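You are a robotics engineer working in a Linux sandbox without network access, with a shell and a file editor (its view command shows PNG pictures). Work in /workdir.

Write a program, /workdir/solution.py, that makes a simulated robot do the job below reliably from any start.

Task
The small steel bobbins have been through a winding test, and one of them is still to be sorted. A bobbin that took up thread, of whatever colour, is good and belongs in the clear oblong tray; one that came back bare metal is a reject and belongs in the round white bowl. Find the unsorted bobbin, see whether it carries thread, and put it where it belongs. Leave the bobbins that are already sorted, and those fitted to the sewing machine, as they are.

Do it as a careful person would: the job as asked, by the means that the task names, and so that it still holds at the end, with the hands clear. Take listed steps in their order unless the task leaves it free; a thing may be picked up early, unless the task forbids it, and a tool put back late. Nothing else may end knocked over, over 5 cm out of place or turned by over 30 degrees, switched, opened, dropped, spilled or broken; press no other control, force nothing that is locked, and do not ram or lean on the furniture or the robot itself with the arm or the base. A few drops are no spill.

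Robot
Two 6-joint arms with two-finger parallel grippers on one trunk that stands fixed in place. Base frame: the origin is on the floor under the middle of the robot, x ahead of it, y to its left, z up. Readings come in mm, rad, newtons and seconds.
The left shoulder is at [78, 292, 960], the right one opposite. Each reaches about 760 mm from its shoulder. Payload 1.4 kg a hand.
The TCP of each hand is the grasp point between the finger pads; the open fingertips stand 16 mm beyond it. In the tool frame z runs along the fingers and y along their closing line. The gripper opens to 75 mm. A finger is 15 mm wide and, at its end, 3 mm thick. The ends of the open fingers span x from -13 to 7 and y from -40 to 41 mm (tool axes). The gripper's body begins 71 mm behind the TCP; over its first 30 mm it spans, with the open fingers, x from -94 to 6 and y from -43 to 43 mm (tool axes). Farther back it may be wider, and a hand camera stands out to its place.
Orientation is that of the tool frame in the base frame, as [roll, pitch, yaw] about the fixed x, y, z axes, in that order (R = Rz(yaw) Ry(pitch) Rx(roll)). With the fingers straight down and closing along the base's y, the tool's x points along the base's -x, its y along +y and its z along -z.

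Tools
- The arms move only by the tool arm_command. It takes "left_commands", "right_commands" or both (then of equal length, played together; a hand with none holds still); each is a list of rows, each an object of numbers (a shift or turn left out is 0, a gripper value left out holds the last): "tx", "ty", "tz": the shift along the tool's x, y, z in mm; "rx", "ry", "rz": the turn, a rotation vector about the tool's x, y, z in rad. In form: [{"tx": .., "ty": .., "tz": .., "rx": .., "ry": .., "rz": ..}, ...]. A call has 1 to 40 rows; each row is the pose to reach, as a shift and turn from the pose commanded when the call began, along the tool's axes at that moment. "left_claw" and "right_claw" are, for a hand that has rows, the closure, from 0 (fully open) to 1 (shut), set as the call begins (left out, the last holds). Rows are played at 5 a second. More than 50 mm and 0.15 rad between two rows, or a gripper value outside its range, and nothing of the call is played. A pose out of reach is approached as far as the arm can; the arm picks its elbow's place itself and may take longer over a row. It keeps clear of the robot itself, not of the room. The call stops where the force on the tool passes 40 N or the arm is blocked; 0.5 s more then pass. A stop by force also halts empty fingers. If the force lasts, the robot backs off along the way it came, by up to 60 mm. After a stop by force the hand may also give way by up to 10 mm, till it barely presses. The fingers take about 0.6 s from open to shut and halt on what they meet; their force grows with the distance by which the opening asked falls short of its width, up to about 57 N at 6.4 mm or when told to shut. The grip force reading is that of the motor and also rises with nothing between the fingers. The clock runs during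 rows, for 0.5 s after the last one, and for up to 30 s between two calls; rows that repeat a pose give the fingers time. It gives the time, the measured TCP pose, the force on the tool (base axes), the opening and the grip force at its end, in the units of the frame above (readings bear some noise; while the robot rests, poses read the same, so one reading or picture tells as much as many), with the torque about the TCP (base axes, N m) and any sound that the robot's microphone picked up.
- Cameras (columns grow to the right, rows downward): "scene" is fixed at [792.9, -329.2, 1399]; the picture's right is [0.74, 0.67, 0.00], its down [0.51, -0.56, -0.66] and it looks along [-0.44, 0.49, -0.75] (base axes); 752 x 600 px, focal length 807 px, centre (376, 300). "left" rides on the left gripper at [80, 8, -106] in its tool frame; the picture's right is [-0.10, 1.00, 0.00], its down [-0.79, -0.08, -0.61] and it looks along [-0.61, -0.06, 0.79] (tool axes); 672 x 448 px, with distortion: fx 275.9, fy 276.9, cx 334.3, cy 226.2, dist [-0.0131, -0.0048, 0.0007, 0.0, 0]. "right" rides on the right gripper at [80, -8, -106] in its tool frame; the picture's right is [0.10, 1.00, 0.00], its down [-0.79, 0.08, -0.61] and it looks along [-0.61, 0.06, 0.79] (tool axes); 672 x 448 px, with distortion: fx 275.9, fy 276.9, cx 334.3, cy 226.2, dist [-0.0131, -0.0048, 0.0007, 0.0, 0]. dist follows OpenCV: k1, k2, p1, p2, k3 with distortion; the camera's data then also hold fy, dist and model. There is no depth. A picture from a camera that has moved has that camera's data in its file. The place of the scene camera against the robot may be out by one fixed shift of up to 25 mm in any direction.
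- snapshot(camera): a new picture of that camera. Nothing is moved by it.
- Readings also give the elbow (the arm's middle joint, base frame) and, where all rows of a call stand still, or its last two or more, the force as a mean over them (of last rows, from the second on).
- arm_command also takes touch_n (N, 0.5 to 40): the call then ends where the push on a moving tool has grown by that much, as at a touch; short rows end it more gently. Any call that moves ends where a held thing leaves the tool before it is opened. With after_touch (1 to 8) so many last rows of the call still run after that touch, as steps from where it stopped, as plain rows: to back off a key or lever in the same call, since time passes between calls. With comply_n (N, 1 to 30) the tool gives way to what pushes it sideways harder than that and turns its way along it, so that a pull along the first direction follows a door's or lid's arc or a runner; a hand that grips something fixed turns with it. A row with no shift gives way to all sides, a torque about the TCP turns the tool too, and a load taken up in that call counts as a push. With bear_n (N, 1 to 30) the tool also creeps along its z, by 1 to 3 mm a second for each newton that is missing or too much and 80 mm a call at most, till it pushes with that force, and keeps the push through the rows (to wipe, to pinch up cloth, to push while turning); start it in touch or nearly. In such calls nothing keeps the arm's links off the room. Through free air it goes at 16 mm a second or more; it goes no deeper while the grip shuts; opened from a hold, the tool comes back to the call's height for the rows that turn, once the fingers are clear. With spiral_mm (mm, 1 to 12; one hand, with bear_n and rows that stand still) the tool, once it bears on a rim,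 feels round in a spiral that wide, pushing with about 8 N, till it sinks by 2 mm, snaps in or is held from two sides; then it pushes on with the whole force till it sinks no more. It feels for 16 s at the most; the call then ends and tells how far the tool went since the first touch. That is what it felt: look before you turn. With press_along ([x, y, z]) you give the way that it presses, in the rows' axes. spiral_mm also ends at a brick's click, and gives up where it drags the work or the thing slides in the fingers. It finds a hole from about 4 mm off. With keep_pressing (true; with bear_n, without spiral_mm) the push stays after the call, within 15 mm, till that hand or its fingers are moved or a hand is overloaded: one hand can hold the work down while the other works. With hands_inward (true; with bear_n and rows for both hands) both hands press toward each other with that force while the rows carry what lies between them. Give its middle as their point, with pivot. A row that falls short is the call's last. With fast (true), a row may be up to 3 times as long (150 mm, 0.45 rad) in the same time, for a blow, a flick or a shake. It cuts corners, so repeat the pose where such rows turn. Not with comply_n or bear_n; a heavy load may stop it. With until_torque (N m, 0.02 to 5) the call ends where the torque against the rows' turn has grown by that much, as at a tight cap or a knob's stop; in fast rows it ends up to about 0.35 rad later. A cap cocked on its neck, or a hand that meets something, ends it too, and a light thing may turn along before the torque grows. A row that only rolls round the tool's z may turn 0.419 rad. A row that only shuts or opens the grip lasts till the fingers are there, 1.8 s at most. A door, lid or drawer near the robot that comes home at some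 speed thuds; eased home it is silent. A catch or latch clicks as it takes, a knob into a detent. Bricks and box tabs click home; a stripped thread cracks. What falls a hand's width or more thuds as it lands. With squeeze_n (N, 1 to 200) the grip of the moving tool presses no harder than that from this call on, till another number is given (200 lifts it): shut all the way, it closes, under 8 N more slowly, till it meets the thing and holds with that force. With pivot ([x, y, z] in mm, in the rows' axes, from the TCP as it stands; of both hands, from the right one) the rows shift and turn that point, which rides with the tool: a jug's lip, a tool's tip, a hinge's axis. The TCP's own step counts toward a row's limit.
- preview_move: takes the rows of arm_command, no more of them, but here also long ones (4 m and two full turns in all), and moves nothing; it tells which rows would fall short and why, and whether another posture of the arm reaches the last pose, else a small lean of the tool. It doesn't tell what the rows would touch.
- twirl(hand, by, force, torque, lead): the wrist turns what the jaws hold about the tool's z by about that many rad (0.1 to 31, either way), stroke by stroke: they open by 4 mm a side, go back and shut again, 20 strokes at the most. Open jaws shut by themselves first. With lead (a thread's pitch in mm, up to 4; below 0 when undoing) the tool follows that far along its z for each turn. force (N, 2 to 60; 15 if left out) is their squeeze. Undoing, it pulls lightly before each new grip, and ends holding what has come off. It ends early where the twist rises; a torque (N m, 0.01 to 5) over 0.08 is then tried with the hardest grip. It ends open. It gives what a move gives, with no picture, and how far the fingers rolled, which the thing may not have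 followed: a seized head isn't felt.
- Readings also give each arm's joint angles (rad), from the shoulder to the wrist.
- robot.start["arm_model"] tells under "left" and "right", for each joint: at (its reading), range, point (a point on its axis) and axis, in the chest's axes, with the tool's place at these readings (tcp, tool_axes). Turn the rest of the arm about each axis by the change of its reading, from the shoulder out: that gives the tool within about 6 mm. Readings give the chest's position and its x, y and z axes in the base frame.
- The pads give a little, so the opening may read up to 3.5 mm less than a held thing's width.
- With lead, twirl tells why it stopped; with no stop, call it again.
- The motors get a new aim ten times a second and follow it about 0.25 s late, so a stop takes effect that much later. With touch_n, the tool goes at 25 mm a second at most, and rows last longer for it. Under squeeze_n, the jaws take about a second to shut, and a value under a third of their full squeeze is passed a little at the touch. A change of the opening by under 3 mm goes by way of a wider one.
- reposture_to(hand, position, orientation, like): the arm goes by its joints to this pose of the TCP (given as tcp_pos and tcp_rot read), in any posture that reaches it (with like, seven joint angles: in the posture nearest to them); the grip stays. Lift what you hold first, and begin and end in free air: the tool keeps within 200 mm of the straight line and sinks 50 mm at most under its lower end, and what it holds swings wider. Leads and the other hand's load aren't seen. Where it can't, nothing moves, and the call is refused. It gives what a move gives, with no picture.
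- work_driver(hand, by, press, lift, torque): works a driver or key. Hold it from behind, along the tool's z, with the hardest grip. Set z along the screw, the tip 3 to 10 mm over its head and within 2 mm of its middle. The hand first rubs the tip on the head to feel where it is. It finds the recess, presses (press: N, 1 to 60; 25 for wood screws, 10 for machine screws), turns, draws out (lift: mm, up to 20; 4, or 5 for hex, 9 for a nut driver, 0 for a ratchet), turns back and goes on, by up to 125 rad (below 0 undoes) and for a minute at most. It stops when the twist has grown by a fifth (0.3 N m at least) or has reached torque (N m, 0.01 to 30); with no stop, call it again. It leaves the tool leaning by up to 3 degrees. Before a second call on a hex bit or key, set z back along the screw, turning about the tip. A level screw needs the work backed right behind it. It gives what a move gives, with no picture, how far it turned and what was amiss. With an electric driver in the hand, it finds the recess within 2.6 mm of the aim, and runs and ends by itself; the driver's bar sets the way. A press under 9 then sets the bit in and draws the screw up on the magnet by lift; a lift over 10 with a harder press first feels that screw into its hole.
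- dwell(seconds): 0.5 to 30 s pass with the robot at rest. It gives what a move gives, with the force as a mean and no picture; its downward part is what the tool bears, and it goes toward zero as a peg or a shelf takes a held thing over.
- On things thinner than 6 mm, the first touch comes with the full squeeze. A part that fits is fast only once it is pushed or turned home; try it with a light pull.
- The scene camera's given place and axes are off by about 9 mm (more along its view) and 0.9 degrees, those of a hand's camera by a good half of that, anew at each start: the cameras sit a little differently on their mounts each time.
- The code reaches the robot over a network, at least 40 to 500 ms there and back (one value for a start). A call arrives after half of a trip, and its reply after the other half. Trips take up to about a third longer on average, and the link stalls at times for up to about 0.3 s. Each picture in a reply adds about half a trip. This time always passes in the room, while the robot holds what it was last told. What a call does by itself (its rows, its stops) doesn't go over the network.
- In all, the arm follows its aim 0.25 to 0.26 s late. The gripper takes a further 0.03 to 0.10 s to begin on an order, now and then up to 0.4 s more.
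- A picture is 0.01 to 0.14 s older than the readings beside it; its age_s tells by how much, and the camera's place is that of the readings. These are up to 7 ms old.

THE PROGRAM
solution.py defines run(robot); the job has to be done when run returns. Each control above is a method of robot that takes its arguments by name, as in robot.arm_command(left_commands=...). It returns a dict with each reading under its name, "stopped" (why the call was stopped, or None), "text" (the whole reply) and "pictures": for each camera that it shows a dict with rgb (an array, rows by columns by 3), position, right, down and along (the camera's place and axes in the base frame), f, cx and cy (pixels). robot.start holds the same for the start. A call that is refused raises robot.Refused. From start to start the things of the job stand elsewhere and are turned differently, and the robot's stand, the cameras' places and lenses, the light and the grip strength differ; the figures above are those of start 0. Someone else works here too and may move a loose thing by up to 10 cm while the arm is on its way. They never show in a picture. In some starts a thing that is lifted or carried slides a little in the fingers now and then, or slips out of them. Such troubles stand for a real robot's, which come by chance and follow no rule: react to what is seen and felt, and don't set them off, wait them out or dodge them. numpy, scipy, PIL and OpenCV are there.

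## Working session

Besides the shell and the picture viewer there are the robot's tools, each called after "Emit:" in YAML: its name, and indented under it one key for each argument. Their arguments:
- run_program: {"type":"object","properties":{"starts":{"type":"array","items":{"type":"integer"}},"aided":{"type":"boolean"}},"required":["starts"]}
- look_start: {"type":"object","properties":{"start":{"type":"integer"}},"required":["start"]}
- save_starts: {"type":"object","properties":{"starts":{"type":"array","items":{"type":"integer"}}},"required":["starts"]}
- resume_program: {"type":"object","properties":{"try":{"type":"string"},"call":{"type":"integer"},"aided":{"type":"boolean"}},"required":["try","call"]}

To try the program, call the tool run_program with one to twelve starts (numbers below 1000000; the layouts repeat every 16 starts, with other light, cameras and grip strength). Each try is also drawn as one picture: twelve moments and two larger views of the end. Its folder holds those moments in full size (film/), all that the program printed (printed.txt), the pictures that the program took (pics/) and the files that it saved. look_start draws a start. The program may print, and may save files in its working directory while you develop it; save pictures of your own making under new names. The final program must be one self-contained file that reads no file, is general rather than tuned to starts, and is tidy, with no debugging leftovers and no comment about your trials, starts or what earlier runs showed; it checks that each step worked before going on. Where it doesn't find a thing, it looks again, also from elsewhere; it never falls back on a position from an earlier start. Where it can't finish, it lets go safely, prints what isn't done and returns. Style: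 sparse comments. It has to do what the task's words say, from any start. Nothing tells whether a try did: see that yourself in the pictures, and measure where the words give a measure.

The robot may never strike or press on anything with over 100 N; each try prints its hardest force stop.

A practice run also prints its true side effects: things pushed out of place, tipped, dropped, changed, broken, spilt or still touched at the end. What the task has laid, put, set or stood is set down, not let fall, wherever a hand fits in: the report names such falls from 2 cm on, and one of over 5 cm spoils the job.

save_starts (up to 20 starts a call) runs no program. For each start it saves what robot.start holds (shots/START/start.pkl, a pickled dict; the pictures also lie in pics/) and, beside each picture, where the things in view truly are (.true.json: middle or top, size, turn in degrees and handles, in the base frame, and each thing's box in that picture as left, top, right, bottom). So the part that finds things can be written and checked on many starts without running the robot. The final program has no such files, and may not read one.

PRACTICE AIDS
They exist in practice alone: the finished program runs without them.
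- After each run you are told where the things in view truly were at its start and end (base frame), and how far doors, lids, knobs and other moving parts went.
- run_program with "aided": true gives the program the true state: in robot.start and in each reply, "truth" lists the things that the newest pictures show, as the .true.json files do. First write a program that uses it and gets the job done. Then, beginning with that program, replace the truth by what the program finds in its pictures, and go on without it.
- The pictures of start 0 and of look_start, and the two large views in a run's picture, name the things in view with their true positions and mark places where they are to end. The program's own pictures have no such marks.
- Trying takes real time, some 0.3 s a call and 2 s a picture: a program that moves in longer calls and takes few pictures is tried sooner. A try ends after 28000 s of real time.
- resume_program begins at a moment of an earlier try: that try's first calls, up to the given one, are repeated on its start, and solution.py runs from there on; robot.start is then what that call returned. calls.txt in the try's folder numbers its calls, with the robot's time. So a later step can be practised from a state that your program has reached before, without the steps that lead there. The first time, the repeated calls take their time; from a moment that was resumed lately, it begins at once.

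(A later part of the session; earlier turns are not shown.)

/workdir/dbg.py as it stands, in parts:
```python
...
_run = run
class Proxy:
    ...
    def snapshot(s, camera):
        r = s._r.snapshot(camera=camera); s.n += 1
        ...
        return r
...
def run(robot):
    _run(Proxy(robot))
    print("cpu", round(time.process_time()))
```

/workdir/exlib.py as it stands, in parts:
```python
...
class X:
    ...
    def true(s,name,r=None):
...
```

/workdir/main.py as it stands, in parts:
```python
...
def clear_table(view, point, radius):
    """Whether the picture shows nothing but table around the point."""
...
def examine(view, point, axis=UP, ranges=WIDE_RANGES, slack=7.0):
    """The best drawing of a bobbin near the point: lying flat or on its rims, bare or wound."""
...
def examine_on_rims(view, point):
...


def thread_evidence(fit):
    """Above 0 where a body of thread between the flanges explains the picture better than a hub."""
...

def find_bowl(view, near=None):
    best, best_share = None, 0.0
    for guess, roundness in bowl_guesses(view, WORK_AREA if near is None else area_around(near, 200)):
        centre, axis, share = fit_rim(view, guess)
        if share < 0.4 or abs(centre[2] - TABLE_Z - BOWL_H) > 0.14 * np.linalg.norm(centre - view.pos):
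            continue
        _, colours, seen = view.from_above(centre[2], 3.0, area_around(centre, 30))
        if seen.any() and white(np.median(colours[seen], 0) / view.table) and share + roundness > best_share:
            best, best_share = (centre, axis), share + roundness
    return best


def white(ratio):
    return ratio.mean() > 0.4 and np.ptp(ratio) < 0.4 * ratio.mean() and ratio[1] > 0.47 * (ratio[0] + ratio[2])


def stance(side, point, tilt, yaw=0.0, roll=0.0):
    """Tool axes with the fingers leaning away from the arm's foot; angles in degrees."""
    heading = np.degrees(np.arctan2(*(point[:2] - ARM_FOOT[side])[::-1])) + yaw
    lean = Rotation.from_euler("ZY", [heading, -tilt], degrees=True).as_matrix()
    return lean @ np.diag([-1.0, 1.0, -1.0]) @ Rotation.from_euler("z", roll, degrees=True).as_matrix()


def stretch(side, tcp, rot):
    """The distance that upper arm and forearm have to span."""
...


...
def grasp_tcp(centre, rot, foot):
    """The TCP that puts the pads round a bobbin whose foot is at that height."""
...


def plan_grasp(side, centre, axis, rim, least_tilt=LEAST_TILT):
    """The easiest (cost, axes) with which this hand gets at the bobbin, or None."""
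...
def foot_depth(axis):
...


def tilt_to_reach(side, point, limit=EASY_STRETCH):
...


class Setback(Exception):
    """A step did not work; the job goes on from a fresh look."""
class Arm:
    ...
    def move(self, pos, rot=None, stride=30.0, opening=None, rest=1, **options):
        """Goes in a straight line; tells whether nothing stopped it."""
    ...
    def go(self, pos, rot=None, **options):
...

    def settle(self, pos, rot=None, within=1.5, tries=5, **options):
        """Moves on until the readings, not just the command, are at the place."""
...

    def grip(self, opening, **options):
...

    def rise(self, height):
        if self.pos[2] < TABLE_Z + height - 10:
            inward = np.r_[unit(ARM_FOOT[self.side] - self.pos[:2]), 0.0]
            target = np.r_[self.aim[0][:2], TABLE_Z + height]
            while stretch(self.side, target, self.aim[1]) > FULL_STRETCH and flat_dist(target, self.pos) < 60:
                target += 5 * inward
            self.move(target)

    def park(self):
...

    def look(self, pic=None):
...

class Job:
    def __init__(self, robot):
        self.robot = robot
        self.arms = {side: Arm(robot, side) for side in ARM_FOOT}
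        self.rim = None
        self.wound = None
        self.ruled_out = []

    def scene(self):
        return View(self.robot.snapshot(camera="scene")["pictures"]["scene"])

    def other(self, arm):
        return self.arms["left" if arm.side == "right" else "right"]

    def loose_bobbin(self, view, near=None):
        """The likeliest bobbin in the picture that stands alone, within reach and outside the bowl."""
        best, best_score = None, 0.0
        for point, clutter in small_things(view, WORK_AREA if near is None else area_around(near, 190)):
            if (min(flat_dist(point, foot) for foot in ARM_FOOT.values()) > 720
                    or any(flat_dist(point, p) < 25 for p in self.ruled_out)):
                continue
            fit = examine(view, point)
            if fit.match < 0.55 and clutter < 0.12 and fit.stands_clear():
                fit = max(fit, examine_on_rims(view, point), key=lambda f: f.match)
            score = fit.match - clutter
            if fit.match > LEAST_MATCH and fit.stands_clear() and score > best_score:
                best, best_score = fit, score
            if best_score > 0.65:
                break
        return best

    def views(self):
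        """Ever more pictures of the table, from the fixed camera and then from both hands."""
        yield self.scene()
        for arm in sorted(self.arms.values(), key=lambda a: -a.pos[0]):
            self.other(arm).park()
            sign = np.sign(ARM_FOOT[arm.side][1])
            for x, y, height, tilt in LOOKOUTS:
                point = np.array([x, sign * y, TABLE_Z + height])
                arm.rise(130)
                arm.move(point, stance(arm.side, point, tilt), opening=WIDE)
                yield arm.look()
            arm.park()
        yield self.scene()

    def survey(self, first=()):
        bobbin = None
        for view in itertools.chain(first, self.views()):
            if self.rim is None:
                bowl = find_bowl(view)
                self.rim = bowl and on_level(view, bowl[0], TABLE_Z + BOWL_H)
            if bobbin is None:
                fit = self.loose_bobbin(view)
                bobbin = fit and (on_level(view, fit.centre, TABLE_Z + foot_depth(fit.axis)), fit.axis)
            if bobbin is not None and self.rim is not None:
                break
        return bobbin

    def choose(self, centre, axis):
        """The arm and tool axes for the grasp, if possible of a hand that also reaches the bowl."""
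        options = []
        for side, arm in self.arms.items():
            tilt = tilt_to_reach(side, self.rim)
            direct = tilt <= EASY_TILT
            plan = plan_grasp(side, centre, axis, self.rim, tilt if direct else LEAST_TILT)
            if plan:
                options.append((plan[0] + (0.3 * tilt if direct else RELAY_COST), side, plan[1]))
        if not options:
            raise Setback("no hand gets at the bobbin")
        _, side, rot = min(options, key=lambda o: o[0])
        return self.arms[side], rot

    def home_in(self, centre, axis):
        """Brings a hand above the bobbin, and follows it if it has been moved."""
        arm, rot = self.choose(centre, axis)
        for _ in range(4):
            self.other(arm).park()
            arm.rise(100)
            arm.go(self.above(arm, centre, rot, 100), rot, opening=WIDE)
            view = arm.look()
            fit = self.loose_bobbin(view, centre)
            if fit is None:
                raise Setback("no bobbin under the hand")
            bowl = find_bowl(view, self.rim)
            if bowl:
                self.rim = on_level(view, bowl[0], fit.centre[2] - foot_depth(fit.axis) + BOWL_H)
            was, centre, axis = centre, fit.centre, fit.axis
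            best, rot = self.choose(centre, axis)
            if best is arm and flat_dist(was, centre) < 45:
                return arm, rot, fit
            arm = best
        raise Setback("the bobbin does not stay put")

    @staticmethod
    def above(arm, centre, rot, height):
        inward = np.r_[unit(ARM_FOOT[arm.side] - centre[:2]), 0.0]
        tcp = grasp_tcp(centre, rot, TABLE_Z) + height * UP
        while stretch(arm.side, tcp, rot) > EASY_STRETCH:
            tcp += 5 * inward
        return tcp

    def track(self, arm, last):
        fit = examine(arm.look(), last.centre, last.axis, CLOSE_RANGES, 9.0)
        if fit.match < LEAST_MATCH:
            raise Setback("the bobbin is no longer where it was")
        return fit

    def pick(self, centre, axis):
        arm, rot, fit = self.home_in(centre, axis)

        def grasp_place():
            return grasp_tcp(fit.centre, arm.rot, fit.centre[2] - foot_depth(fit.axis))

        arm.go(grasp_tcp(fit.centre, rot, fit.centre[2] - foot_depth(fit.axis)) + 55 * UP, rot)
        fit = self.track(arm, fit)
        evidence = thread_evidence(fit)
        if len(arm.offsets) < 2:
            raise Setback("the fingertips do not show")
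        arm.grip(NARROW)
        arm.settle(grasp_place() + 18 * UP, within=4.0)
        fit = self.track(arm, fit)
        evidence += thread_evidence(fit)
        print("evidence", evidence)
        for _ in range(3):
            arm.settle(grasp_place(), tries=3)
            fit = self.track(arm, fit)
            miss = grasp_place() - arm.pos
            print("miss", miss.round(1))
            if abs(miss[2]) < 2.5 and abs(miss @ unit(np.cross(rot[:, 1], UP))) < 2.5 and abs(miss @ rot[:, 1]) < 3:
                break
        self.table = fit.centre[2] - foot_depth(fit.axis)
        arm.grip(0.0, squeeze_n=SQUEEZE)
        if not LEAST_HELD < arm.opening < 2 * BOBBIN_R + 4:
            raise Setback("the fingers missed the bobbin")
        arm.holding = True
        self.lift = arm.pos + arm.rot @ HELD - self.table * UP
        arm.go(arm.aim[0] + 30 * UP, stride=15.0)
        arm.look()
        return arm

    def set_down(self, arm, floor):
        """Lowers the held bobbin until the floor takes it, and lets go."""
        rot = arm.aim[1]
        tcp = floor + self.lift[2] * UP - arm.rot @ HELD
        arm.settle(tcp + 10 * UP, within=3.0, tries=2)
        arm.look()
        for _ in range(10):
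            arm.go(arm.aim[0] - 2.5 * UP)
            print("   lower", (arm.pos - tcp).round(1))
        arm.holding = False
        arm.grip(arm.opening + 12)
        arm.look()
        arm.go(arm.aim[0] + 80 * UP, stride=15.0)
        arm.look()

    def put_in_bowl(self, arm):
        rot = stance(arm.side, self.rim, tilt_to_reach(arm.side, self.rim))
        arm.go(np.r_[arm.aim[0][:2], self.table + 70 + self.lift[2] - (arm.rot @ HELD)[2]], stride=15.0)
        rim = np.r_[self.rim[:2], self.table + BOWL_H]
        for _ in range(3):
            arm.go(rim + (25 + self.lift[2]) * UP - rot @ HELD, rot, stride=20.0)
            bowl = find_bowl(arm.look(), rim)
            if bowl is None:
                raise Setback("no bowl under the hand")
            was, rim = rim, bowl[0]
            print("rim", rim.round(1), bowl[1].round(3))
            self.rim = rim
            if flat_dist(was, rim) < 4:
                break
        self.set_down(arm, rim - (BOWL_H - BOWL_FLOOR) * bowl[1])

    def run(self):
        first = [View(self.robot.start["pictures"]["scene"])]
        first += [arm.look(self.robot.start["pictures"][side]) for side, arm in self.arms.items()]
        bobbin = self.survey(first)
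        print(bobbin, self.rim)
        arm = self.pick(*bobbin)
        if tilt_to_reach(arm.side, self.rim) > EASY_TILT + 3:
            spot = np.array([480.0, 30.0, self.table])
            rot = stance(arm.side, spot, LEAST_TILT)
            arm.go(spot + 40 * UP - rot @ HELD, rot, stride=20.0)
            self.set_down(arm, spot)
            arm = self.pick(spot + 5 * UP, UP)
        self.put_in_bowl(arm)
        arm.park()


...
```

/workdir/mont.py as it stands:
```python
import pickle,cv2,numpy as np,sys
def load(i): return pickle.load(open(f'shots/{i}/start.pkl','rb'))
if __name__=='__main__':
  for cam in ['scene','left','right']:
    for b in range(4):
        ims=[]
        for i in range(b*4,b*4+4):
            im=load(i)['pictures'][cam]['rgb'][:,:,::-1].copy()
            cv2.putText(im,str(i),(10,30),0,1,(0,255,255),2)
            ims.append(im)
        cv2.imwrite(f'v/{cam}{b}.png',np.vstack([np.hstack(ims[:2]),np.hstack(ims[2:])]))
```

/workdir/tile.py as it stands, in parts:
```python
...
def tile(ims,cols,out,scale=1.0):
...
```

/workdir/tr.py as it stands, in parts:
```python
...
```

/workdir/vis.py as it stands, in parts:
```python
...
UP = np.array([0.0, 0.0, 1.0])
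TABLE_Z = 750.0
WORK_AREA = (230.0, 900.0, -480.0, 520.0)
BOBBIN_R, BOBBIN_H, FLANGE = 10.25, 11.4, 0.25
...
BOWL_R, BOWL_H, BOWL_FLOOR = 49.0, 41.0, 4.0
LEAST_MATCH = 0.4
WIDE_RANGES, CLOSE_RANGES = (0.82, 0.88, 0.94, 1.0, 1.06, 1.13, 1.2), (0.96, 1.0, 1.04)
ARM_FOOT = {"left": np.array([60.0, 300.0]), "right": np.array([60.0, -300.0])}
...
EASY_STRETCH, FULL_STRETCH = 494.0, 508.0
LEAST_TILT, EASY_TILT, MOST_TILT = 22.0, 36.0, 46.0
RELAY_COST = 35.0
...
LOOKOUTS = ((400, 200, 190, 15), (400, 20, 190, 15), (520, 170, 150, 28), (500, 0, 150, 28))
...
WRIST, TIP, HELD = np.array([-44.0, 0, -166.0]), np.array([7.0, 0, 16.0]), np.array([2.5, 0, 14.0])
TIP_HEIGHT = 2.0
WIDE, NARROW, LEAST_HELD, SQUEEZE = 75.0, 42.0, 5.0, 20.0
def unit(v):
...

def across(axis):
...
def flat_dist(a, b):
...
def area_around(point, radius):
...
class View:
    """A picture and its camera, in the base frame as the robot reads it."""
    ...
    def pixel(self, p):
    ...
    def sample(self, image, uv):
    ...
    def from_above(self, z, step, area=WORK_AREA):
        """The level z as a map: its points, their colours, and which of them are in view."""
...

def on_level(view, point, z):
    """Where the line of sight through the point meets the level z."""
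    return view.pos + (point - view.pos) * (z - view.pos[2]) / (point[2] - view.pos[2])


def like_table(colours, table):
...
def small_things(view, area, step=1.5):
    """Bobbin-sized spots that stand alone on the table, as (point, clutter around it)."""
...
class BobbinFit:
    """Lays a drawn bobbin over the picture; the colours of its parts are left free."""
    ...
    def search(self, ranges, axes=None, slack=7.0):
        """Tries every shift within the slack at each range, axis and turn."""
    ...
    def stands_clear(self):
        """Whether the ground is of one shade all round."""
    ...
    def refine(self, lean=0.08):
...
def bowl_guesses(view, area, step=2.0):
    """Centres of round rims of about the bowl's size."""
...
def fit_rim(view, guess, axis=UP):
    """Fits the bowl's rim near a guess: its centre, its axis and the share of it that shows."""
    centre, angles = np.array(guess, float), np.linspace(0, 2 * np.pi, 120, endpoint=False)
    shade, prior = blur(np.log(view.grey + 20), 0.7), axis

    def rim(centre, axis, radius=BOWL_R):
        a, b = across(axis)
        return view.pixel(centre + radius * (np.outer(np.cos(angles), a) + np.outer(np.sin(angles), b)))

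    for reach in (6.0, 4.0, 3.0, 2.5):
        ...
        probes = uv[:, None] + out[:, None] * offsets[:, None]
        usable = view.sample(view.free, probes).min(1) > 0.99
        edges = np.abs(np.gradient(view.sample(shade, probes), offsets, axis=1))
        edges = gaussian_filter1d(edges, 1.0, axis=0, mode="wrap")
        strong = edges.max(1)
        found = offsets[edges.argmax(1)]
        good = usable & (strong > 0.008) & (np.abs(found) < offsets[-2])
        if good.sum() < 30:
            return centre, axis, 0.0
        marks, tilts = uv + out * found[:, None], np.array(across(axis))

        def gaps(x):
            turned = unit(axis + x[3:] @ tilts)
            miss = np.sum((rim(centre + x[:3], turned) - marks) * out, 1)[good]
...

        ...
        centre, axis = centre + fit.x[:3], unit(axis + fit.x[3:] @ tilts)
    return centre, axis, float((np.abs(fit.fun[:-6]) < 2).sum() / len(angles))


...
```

View /workdir/v/t.png

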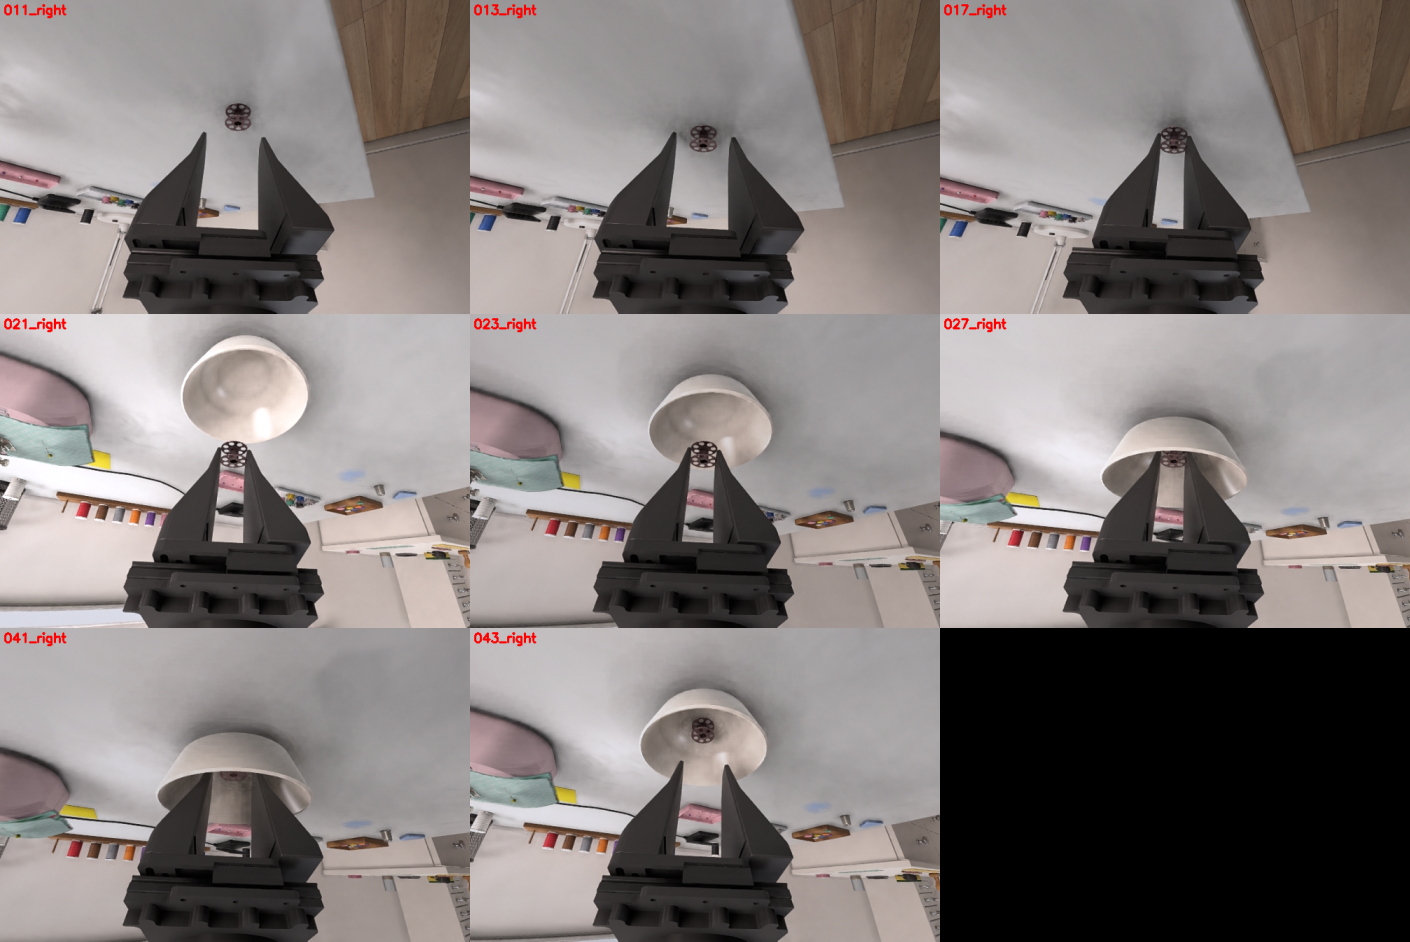

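```bash
cd /workdir; cat > t4.py <<'E'
import cv2,sys,json,time,pickle
cv2.setNumThreads(1)
exec(open('vis.py').read()+open('main.py').read())
from mont import load
from tr import truth
from multiprocessing import Pool
class R: pass
def one(i):
    r=R();r.start=load(i);j=Job(r);out=[]
    for c in ['scene','left','right']:
        T=[t for t in json.load(open(f'shots/{i}/pics/000_{c}.true.json'))['things'] if t['name']=='bead bowl' and 'box' in t]
        v=View(r.start['pictures'][c]) if c=='scene' else j.arms[c].look(r.start['pictures'][c])
        for g,rd in bowl_guesses(v,WORK_AREA):
            ce,ax,sh=fit_rim(v,g)
            if sh<.25: continue
            ok=False
            if T:
                b=T[0]['box'];u=v.pixel(ce);w=b[2]-b[0];ok=abs(u[0]-(b[0]+b[2])/2)<.15*w and b[1]<u[1]<b[3] and abs(u[1]-(b[1]+b[3])/2)<.25*w
            lev=on_level(v,ce,791)
            P,col,seen=v.from_above(ce[2],3.,area_around(ce,80));d=np.hypot(*(P-ce)[...,:2].transpose(2,0,1))
            ins=seen&(d<35);ring=seen&(d>58)&(d<80)
            if not ins.any() or not ring.any(): continue
            ratio=np.median(col[ins],0)/v.table
            a,b=across(ax);an=np.linspace(0,6.28,60);vis=(v.sample(v.free,v.pixel(ce+49*(np.outer(np.cos(an),a)+np.outer(np.sin(an),b)))[None])>.99).mean()
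            dk=np.percentile(col[ins].mean(1),5)/np.median(col[ins].mean(1))
            out.append((i,c,ok,rd,sh,vis,np.linalg.norm(ce-v.pos)/np.linalg.norm(lev-v.pos),like_table(col[ring],v.table).mean(),ratio.mean(),ratio[0]/ratio[2],ratio[1]*2/(ratio[0]+ratio[2]),dk,min(flat_dist(lev,f) for f in ARM_FOOT.values())))
    return out
if __name__=='__main__':
    o=[x for y in Pool(2).map(one,range(76)) for x in y];pickle.dump(o,open('o.pkl','wb'))
    np.set_printoptions(suppress=True,linewidth=200)
    print('round share vis range surround bright r/b g dark reach')
    for c in [['scene'],['left','right']]:
      for ok in [True,False]:
        a=np.array([x[3:] for x in o if x[1] in c and x[2]==ok]);print(c,ok,len(a));print(np.percentile(a,[0,5,50,95,100],axis=0).round(2))
E
export OMP_NUM_THREADS=1 OPENBLAS_NUM_THREADS=1; time python3 t4.py
```

```text
round share vis range surround bright r/b g dark reach
['scene'] True 101
[[  0.3    0.36   1.     0.93   0.52   0.58   1.06   0.99   0.5  358.23]
 [  0.43   0.5    1.     0.95   0.71   0.67   1.08   0.99   0.53 370.4 ]
 [  0.88   0.87   1.     0.99   1.     0.83   1.11   1.     0.89 506.5 ]
 [  0.95   1.     1.     1.08   1.     1.02   1.14   1.01   0.94 590.47]
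 [  0.97   1.     1.     1.14   1.     1.16   1.18   1.05   0.95 625.66]]
['scene'] False 197
[[  0.29   0.26   0.48   0.85   0.     0.09   0.86   0.82   0.2  192.9 ]
 [  0.32   0.32   0.66   0.9    0.03   0.12   0.93   0.84   0.56 256.97]
 [  0.4    0.45   1.     1.     0.48   0.5    1.12   1.     0.78 417.52]
 [  0.63   0.63   1.     1.18   1.     0.93   1.73   1.08   0.95 769.61]
 [  0.75   0.8    1.     1.26   1.     1.09   2.97   1.42   0.97 834.46]]
['left', 'right'] True 117
[[  0.34   0.33   0.53   0.91   0.76   0.71   0.98   0.98   0.51 347.65]
 [  0.4    0.49   0.64   0.95   0.92   0.75   1.07   0.99   0.58 366.98]
 [  0.68   0.8    1.     1.01   1.     0.89   1.11   1.     0.85 500.39]
 [  0.9    0.98   1.     1.14   1.     1.     1.14   1.01   0.92 607.8 ]
 [  0.91   1.     1.     1.2    1.     1.12   1.2    1.02   0.93 646.97]]
['left', 'right'] False 473
[[  0.29   0.26   0.32   0.36   0.     0.13   0.85   0.82   0.21 205.22]
 [  0.32   0.32   0.53   0.8    0.27   0.32   0.93   0.84   0.49 303.07]
 [  0.44   0.52   1.     1.03   0.94   0.76   1.19   1.     0.74 613.45]
 [  0.69   0.77   1.     1.22   1.     0.96   2.01   1.08   0.96 780.7 ]
 [  0.94   1.     1.     1.5    1.     1.14   4.18   1.5    0.99 840.93]]
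real	2m24.966s
user	4m7.539s
sys	0m12.184s
```

```bash
cd /workdir; cat > t5.py <<'E'
import pickle,numpy as np
o=pickle.load(open('o.pkl','rb'))
def ok(x):
    rd,sh,vis,rng,sur,br,rb,g,dk,reach=x[3:]
    return sh>.4 and .85<rng<1.2 and sur>.65 and br>.5 and .95<rb<1.25 and .97<g<1.04 and reach<720 and vis>.5
f=lambda x:(x[0],x[1],*[round(float(v),2) for v in x[3:]])
best={}
for x in o:
    if ok(x):
        k=x[:2]
        if k not in best or (x[3]+x[4])/x[5]**.5>(best[k][3]+best[k][4])/best[k][5]**.5: best[k]=x
print(len(best),'scene',sum(k[1]=='scene' for k in best))
print('false best');[print(f(x),any(y[:2]==x[:2] and y[2] for y in o)) for x in best.values() if not x[2]]
print('weak true');[print(f(x)) for x in sorted([x for x in best.values() if x[2]],key=lambda x:(x[3]+x[4])/x[5])[:10]]
E
python3 t5.py
```

```text
179 scene 74
false best
(1, 'left', 0.43, 0.72, 1.0, 1.15, 1.0, 0.55, 0.99, 0.99, 0.41, 613.93) False
(4, 'left', 0.29, 0.45, 1.0, 0.98, 0.75, 0.55, 1.09, 1.0, 0.9, 462.38) False
(11, 'left', 0.5, 0.63, 1.0, 1.04, 1.0, 0.62, 1.05, 1.02, 0.66, 503.01) False
(29, 'right', 0.52, 0.47, 0.75, 1.07, 1.0, 0.8, 1.13, 1.0, 0.71, 443.76) False
(30, 'left', 0.34, 0.5, 0.72, 1.15, 1.0, 0.72, 1.02, 1.01, 0.82, 507.44) False
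(39, 'left', 0.61, 0.75, 0.8, 1.13, 1.0, 0.57, 1.03, 1.01, 0.59, 571.18) False
(46, 'right', 0.37, 0.53, 0.55, 1.19, 1.0, 0.95, 1.06, 1.0, 0.93, 525.62) False
(51, 'right', 0.44, 0.5, 0.8, 0.94, 1.0, 0.93, 1.1, 1.0, 0.81, 401.14) False
(58, 'left', 0.55, 0.57, 1.0, 1.01, 1.0, 0.65, 1.1, 1.02, 0.7, 558.13) False
(65, 'left', 0.36, 0.57, 0.8, 1.16, 1.0, 0.67, 1.07, 1.03, 0.48, 605.96) False
(68, 'left', 0.37, 0.42, 0.77, 0.86, 0.8, 0.93, 1.02, 1.0, 0.96, 719.31) False
(68, 'right', 0.47, 0.5, 0.53, 0.92, 1.0, 0.91, 1.1, 0.99, 0.83, 518.32) False
weak true
(12, 'scene', 0.55, 0.59, 1.0, 1.0, 0.93, 0.79, 1.11, 1.01, 0.56, 416.1)
(73, 'right', 0.55, 0.62, 1.0, 1.15, 1.0, 0.98, 1.03, 1.01, 0.87, 351.58)
(49, 'right', 0.61, 0.66, 1.0, 1.0, 1.0, 1.0, 0.98, 0.99, 0.79, 607.22)
(50, 'scene', 0.53, 0.74, 1.0, 0.96, 0.99, 0.94, 1.08, 1.0, 0.93, 416.35)
(42, 'right', 0.59, 0.68, 1.0, 1.0, 0.99, 0.96, 1.09, 0.99, 0.88, 536.78)
(47, 'right', 0.64, 0.73, 1.0, 1.03, 0.95, 0.92, 1.09, 1.0, 0.92, 602.58)
(26, 'left', 0.48, 0.91, 1.0, 1.08, 1.0, 0.95, 1.1, 0.99, 0.88, 581.01)
(17, 'scene', 0.61, 0.78, 1.0, 0.99, 0.81, 0.75, 1.1, 1.0, 0.87, 592.93)
(7, 'left', 0.49, 0.91, 1.0, 1.05, 1.0, 0.8, 1.12, 1.01, 0.89, 595.15)
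(50, 'right', 0.65, 0.68, 0.95, 1.05, 1.0, 0.9, 1.12, 1.0, 0.9, 430.35)
```

```bash
cd /workdir; cat >> t5.py <<'E'
print('scene lost');[print(f(x)) for x in o if x[1]=='scene' and x[2] and x[:2] not in best]
L=pickle.load(open('runs/003_start0/log.pkl','rb'))
seen={}
for t,r,c in L:
    for th in r.get('truth',[]):
        if 'tray' in th['name'] or 'dish' in th['name'] or 'bobbin of' in th['name']: seen[th['name'],'top' in th]=th
for k,v in seen.items(): print({a:b for a,b in v.items() if a!='box'})
E
python3 t5.py | tail -n +25
cat > t6.py <<'E'
exec(open('vis.py').read()+open('main.py').read())
from mont import load
from tile import tile
import pickle
ims=[]
L=pickle.load(open('runs/003_start0/log.pkl','rb'))
vs=[View(r['pictures']['left']) for t,r,c in L if t=='snap_left_tray'][:2]+[View(load(10)['pictures']['scene']),View(load(5)['pictures']['scene'])]
for v,c in zip(vs,[(795,185),(795,185),(795,235),(795,135)]):
    P,col,seen=v.from_above(759,.7,area_around(c,110));ims.append(col.astype(np.uint8)[:,:,::-1])
tile(ims,4,'v/t.png')
E
python3 t6.py
```

```text
(50, 'right', 0.65, 0.68, 0.95, 1.05, 1.0, 0.9, 1.12, 1.0, 0.9, 430.35)
scene lost
(28, 'scene', 0.95, 0.99, 1.0, 0.97, 0.66, 0.91, 1.09, 1.05, 0.75, 375.93)
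(44, 'scene', 0.96, 0.84, 1.0, 0.99, 0.63, 0.82, 1.13, 1.0, 0.81, 376.53)
{'name': 'pin dish', 'centre': [780.0, 30.0, 756.0], 'size': [85.0, 60.0, 12.0], 'yaw': -90.0, 'tilt': 0, 'foot_top_z': [750.0, 762.0]}
{'name': 'bobbin of yellow thread', 'centre': [779.0, 171.0, 760.0], 'size': [20.0, 20.0, 11.0], 'yaw': -42.0, 'tilt': 0, 'foot_top_z': [754.0, 765.0]}
{'name': 'bobbin of blue thread', 'centre': [779.0, 202.0, 760.0], 'size': [20.0, 20.0, 11.0], 'yaw': -68.0, 'tilt': 0, 'foot_top_z': [754.0, 765.0]}
{'name': 'bobbin of white thread', 'centre': [779.0, 233.0, 760.0], 'size': [20.0, 20.0, 11.0], 'yaw': -46.0, 'tilt': 0, 'foot_top_z': [754.0, 765.0]}
{'name': 'bobbin tray', 'centre': [795.0, 185.0, 755.0], 'size': [135.0, 72.0, 10.0], 'yaw': -90.0, 'tilt': 0, 'foot_top_z': [750.0, 760.0]}
{'name': 'bobbin of green thread', 'centre': [811.0, 202.0, 760.0], 'size': [20.0, 20.0, 11.0], 'yaw': -41.0, 'tilt': 0, 'foot_top_z': [754.0, 765.0]}
{'name': 'bobbin of black thread', 'centre': [811.0, 233.0, 760.0], 'size': [20.0, 20.0, 11.0], 'yaw': -45.0, 'tilt': 0, 'foot_top_z': [754.0, 765.0]}
{'name': 'bobbin of pink thread', 'centre': [811.0, 171.0, 760.0], 'size': [20.0, 20.0, 11.0], 'yaw': -81.0, 'tilt': 0, 'foot_top_z': [754.0, 765.0]}
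{'name': 'button tray', 'centre': [750.0, 360.0, 757.0], 'size': [100.0, 100.0, 14.0], 'yaw': -90.0, 'tilt': 0, 'foot_top_z': [750.0, 764.0]}
```

View /workdir/v/t.png

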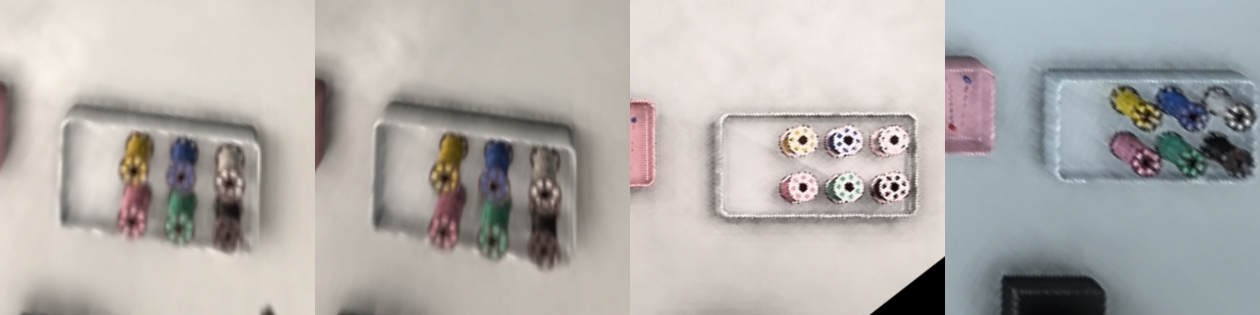

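```bash
cd /workdir; python3 - <<'E'
s=open('main.py').read()
a=s.index('def find_bowl');b=s.index('def stance')
s=s[:a]+'''def find_bowl(view, near=None):
    """The centre and axis of the rim of a white bowl that stands on the table, or None."""
    best, best_score = None, 1.1
    for guess, roundness in bowl_guesses(view, WORK_AREA if near is None else area_around(near, 200)):
        centre, axis, share, shown = fit_rim(view, guess)
        if share < 0.35 or shown < 0.5 or not 0.8 < range_ratio(view, centre, TABLE_Z + BOWL_H) < 1.25:
            continue
        points, colours, seen = view.from_above(centre[2], 3.0, area_around(centre, 80))
        out = np.linalg.norm(points - centre, axis=2)
        inside, around = colours[seen & (out < 35)], colours[seen & (out > 58) & (out < 80)]
        if len(inside) < 20 or len(around) < 20 or like_table(around, view.table).mean() < 0.45:
            continue
        r, g, b = np.median(inside, 0) / view.table
        score = (roundness + share) / shown ** 0.5 - 2 * max(0.72 - g, 0)
        if 0.95 < r / b < 1.28 and 0.48 < g / (r + b) < 0.535 and score > best_score:
            best, best_score = (centre, axis), score
    return best


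'''+s[b:]
a=s.index('class Job');
s=s[:a]+'''class Job:
    def __init__(self, robot):
        self.robot = robot
        self.arms = {side: Arm(robot, side) for side in ARM_FOOT}
        self.rim, self.wound, self.ruled_out = None, None, []

    def scene(self):
        return View(self.robot.snapshot(camera="scene")["pictures"]["scene"])

    def other(self, arm):
        return self.arms["left" if arm.side == "right" else "right"]

    def loose_bobbin(self, view, near=None):
        """The likeliest bobbin in the picture that stands alone, within reach and outside the bowl."""
        best, best_score = None, 0.0
        for point, clutter in small_things(view, WORK_AREA if near is None else area_around(near, 190)):
            if (min(flat_dist(point, foot) for foot in ARM_FOOT.values()) > 720
                    or any(flat_dist(point, p) < 25 for p in self.ruled_out)):
                continue
            fit = examine(view, point)
            if fit.match < 0.55 and clutter < 0.12 and fit.stands_clear():
                fit = max(fit, examine_on_rims(view, point), key=lambda f: f.match)
            score = fit.match - clutter
            if fit.match > LEAST_MATCH and fit.stands_clear() and score > best_score:
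                best, best_score = fit, score
            if best_score > 0.65:
                break
        return best

    def views(self, arms=None):
        """Ever more pictures of the table, from the fixed camera and then from the hands."""
        yield self.scene()
        for arm in arms or sorted(self.arms.values(), key=lambda a: -a.pos[0]):
            self.other(arm).park()
            sign = np.sign(ARM_FOOT[arm.side][1])
            for x, y, height, tilt in LOOKOUTS:
                point = np.array([x, sign * y, TABLE_Z + height])
                arm.rise(130)
                arm.move(point, stance(arm.side, point, tilt))
                yield arm.look()
            arm.park()
        yield self.scene()

    def seek_bowl(self, views):
        for view in views:
            bowl = find_bowl(view)
            if bowl:
                self.rim = on_level(view, bowl[0], TABLE_Z + BOWL_H)
                return True
        return False

    def seek_bobbin(self, views):
        for view in views:
            fit = self.loose_bobbin(view)
            if fit:
                return on_level(view, fit.centre, TABLE_Z + foot_depth(fit.axis)), fit.axis
        return None

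    def choose(self, centre, axis):
        """The arm and tool axes for the grasp, if possible of a hand that also reaches the bowl."""
        options = []
        for side, arm in self.arms.items():
            tilt = tilt_to_reach(side, self.rim)
            direct = tilt <= EASY_TILT
            plan = plan_grasp(side, centre, axis, self.rim, tilt if direct else LEAST_TILT)
            if plan:
                options.append((plan[0] + (0.3 * tilt if direct else RELAY_COST), side, plan[1]))
        if not options:
            raise Setback("no hand gets at the bobbin")
        _, side, rot = min(options, key=lambda o: o[0])
        return self.arms[side], rot

    def home_in(self, centre, axis):
        """Brings a hand above the bobbin, and follows it if it has been moved."""
        arm, rot = self.choose(centre, axis)
        for _ in range(4):
            self.other(arm).park()
            arm.rise(100)
            arm.go(arm.within_reach(grasp_tcp(centre, rot, TABLE_Z) + 100 * UP, rot), rot, opening=WIDE)
            view = arm.look()
            fit = self.loose_bobbin(view, centre)
            if fit is None:
                raise Setback("no bobbin under the hand")
            bowl = find_bowl(view, self.rim)
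            if bowl:
                self.rim = on_level(view, bowl[0], fit.centre[2] - foot_depth(fit.axis) + BOWL_H)
            was, centre, axis = centre, fit.centre, fit.axis
            best, rot = self.choose(centre, axis)
            if best is arm and flat_dist(was, centre) < 45:
                return arm, rot, fit
            arm = best
        raise Setback("the bobbin does not stay put")

    def track(self, arm, last):
        fit = examine(arm.look(), last.centre, last.axis, CLOSE_RANGES, 9.0)
        if fit.match < LEAST_MATCH:
            raise Setback("the bobbin is no longer where it was")
        return fit

    def pick(self, centre, axis):
        arm, rot, fit = self.home_in(centre, axis)

        def foot():
            return fit.centre[2] - foot_depth(fit.axis)

        arm.go(grasp_tcp(fit.centre, rot, foot()) + 55 * UP, rot)
        fit = self.track(arm, fit)
        evidence = thread_evidence(fit)
        if len(arm.offsets) < 2:
            raise Setback("the fingertips do not show")
        arm.grip(NARROW)
        arm.settle(grasp_tcp(fit.centre, arm.rot, foot()) + 18 * UP, within=4.0)
        fit = self.track(arm, fit)
        evidence += thread_evidence(fit)
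        print("evidence", evidence)
        for _ in range(3):
            arm.settle(grasp_tcp(fit.centre, arm.rot, foot()), within=2.0, tries=3)
            fit = self.track(arm, fit)
            miss = grasp_tcp(fit.centre, arm.rot, foot()) - arm.pos
            print("miss", miss.round(1))
            if np.abs([miss[2], miss @ unit(np.cross(rot[:, 1], UP)), 0.7 * miss @ rot[:, 1]]).max() < 2.5:
                break
        self.table = foot()
        self.origin = np.r_[fit.centre[:2], self.table]
        arm.grip(0.0, squeeze_n=SQUEEZE)
        if not LEAST_HELD < arm.opening < 2 * BOBBIN_R + 4:
            raise Setback("the fingers missed the bobbin")
        arm.holding = True
        self.hang = (arm.pos + arm.rot @ HELD)[2] - self.table
        return arm

    def over(self, floor, rot, height=0.0):
        """The TCP with which the held bobbin's foot is that high above the point."""
        return floor + (self.hang + height) * UP - rot @ HELD

    def set_down(self, arm, floor):
        """Lowers the held bobbin until the floor takes it, and lets go."""
        arm.settle(self.over(floor, arm.rot, 8.0), within=3.0, tries=2)
        goal, stalled = self.over(floor, arm.rot), 0
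        for _ in range(10):
            before = arm.pos[2]
            arm.go(arm.aim[0] + np.r_[0.5 * (goal - arm.pos)[:2], -4.0])
            stalled = stalled + 1 if before - arm.pos[2] < 1.0 else 0
            height = arm.pos[2] - goal[2]
            print("   lower", (arm.pos - goal).round(1))
            if stalled >= (1 if height < 1.0 else 2 if height < 5.0 else 4) or height < -14:
                break
        if height > 15:
            raise Setback("something is in the way below the hand")
        arm.holding = False
        arm.grip(arm.opening + 12)
        arm.lift(75)

    def relay(self, arm):
        """Sets the bobbin down on a free spot between the arms, for the other hand to take."""
        spots = [np.array([x, y, self.table]) for x in (460, 490, 520) for y in range(-60, 91, 30)]
        spots = [s for s in spots if flat_dist(s, self.rim) > 125]
        spots.sort(key=lambda s: flat_dist(s, arm.pos) + 3 * max(170 - flat_dist(s, self.rim), 0)
                   + 3 * abs(s[1]))
        for spot in spots[:6]:
            rot = stance(arm.side, spot, max(self.tilt_of(arm) - 8, tilt_to_reach(arm.side, spot)))
            arm.go(self.over(spot, rot, CARRY), rot, stride=20.0)
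            if clear_table(arm.look(), spot, 28):
                self.set_down(arm, spot)
                return spot + BOBBIN_H / 2 * UP, UP
        raise Setback("no free spot between the arms")

    @staticmethod
    def tilt_of(arm):
        return np.degrees(np.arccos(-arm.aim[1][2, 2]))

    def put_in_bowl(self, arm):
        """Tells whether this hand reached the bowl."""
        rim = np.r_[self.rim[:2], self.table + BOWL_H]
        for _ in range(5):
            tilt = tilt_to_reach(arm.side, rim)
            if tilt > EASY_TILT + 3 and (tilt > MOST_TILT or tilt > tilt_to_reach(self.other(arm).side, rim)):
                return False
            rot = stance(arm.side, rim, max(tilt, self.tilt_of(arm) - 8))
            arm.go(self.over(rim, rot, CARRY - BOWL_H), rot, stride=20.0)
            bowl = find_bowl(arm.look(), rim)
            if bowl is None:
                if not self.seek_bowl(self.views([arm])):
                    raise Setback("the bowl is not to be seen")
                rim = np.r_[self.rim[:2], self.table + BOWL_H]
                continue
            was, (rim, axis) = rim, bowl
            self.rim = rim
            print("rim", rim.round(1), axis.round(3))
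            if flat_dist(was, rim) < 8:
                self.set_down(arm, rim - (BOWL_H - BOWL_FLOOR) * axis + 3 * arm.outward())
                return True
        raise Setback("the bowl does not stay put")

    def in_bowl(self, arm):
        """Looks into the bowl from above for a bobbin."""
        for height, tilt in ((60, 0), (90, -6), (45, 4)):
            rot = stance(arm.side, self.rim, tilt_to_reach(arm.side, self.rim) + tilt)
            arm.go(arm.within_reach(self.rim + height * UP, rot), rot, opening=WIDE)
            view = arm.look()
            bowl = find_bowl(view, self.rim)
            if bowl:
                self.rim, axis = bowl
                floor = self.rim - (BOWL_H - BOWL_FLOOR - BOBBIN_H / 2) * axis
                fit = BobbinFit(view, floor, axis).search(CLOSE_RANGES, slack=20.0).refine(0.2)
                print("in bowl", fit.match, (fit.centre - floor).round(1))
                if fit.match > LEAST_MATCH:
                    return True
        return False

    def recover(self):
        for arm in self.arms.values():
            if arm.holding:
                arm.rise(CARRY)
                arm.move(self.over(self.origin, arm.aim[1], CARRY), stride=20.0)
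                self.set_down(arm, self.origin)
            elif arm.pos[2] < TABLE_Z + 90:
                arm.grip(NARROW)
                arm.lift(TABLE_Z + 120 - arm.pos[2])
            arm.grip(WIDE) if arm.opening < WIDE - 5 else None

    def run(self):
        first = [View(self.robot.start["pictures"]["scene"])]
        first += [arm.look(self.robot.start["pictures"][side]) for side, arm in self.arms.items()]
        if not self.seek_bowl(itertools.chain(first, self.views())):
            return "the bowl was not found"
        bobbin = self.seek_bobbin(itertools.chain(first, self.views()))
        for _ in range(10):
            if bobbin is None:
                return "the unsorted bobbin was not found"
            arm = None
            try:
                arm = self.pick(*bobbin)
                arm.lift(CARRY + 12)
                if not self.put_in_bowl(arm):
                    bobbin = self.relay(arm)
                    continue
                if self.in_bowl(arm):
                    return None
            except Setback as setback:
                print("Looking again:", setback)
                self.recover()
            arm = min(self.arms.values(), key=lambda a: a.pos[2])
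            bobbin = self.seek_bobbin(itertools.chain([arm.look()], self.views()))
        return "the bobbin could not be put away"


def run(robot):
    job = Job(robot)
    problem = job.run()
    for arm in job.arms.values():
        arm.park()
    print("Not done: " + problem if problem else "Done.")
'''
s=s.replace('''    def rise(self, height):
        if self.pos[2] < TABLE_Z + height - 10:
            inward = np.r_[unit(ARM_FOOT[self.side] - self.pos[:2]), 0.0]
            target = np.r_[self.aim[0][:2], TABLE_Z + height]
            while stretch(self.side, target, self.aim[1]) > FULL_STRETCH and flat_dist(target, self.pos) < 60:
                target += 5 * inward
            self.move(target)
''','''    def outward(self):
        return np.r_[unit(self.pos[:2] - ARM_FOOT[self.side]), 0.0]

    def within_reach(self, tcp, rot, limit=EASY_STRETCH):
        inward = np.r_[unit(ARM_FOOT[self.side] - tcp[:2]), 0.0]
        steps = (tcp + k * inward for k in range(0, 150, 3))
        return next((p for p in steps if stretch(self.side, p, rot) < limit), tcp)

    def lift(self, height):
        """Goes straight up; the shoulder sticks at first, which would draw the fingers inward."""
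        top = self.pos + height * UP
        self.move(self.within_reach(self.pos + 16 * UP + 6 * self.outward(), self.aim[1], FULL_STRETCH),
                  stride=10.0, rest=0)
        self.move(self.within_reach(top + 4 * self.outward(), self.aim[1], FULL_STRETCH), stride=15.0)

    def rise(self, height):
        if self.pos[2] < TABLE_Z + height - 10:
            target = np.r_[self.aim[0][:2], TABLE_Z + height]
            self.move(self.within_reach(target, self.aim[1], FULL_STRETCH))
''')
open('main.py','w').write(s)
s=open('vis.py').read()
s=s.replace("TIP_HEIGHT = 2.0","TIP_HEIGHT, CARRY = 2.0, 62.0")
s=s.replace('''def on_level(view, point, z):
    """Where the line of sight through the point meets the level z."""
    return view.pos + (point - view.pos) * (z - view.pos[2]) / (point[2] - view.pos[2])
''','''def range_ratio(view, point, z):
    return (view.pos[2] - point[2]) / max(view.pos[2] - z, 1.0)


def on_level(view, point, z):
    """Where the line of sight through the point meets the level z."""
    return view.pos + (point - view.pos) / max(range_ratio(view, point, z), 0.1)
''')
s=s.replace("return centre, axis, 0.0","return centre, axis, 0.0, 0.0").replace("float((np.abs(fit.fun[:-6]) < 2).sum() / len(angles))","(np.abs(fit.fun[:-6]) < 2).sum() / len(angles), usable.mean()")
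s=s.replace("its centre, its axis and the share of it that shows.","centre, axis, and the shares of it found and in view.")
open('vis.py','w').write(s)
s=open('dbg.py').read()
s=s.replace('''    _run(Proxy(robot))
    print("cpu", round(time.process_time()))''','''    import io, contextlib, traceback
    buf = io.StringIO()
    with contextlib.redirect_stdout(buf):
        try: _run(Proxy(robot))
        except Exception: print("CRASH", traceback.format_exc())
    open("full.txt", "w").write(buf.getvalue())
    print(" | ".join(l for l in buf.getvalue().splitlines() if l.startswith(("Look", "Done", "Not", "CRASH", "The "))))''')
open('dbg.py','w').write(s)
E
cat vis.py main.py dbg.py > solution.py
```

```text
(no output)
```

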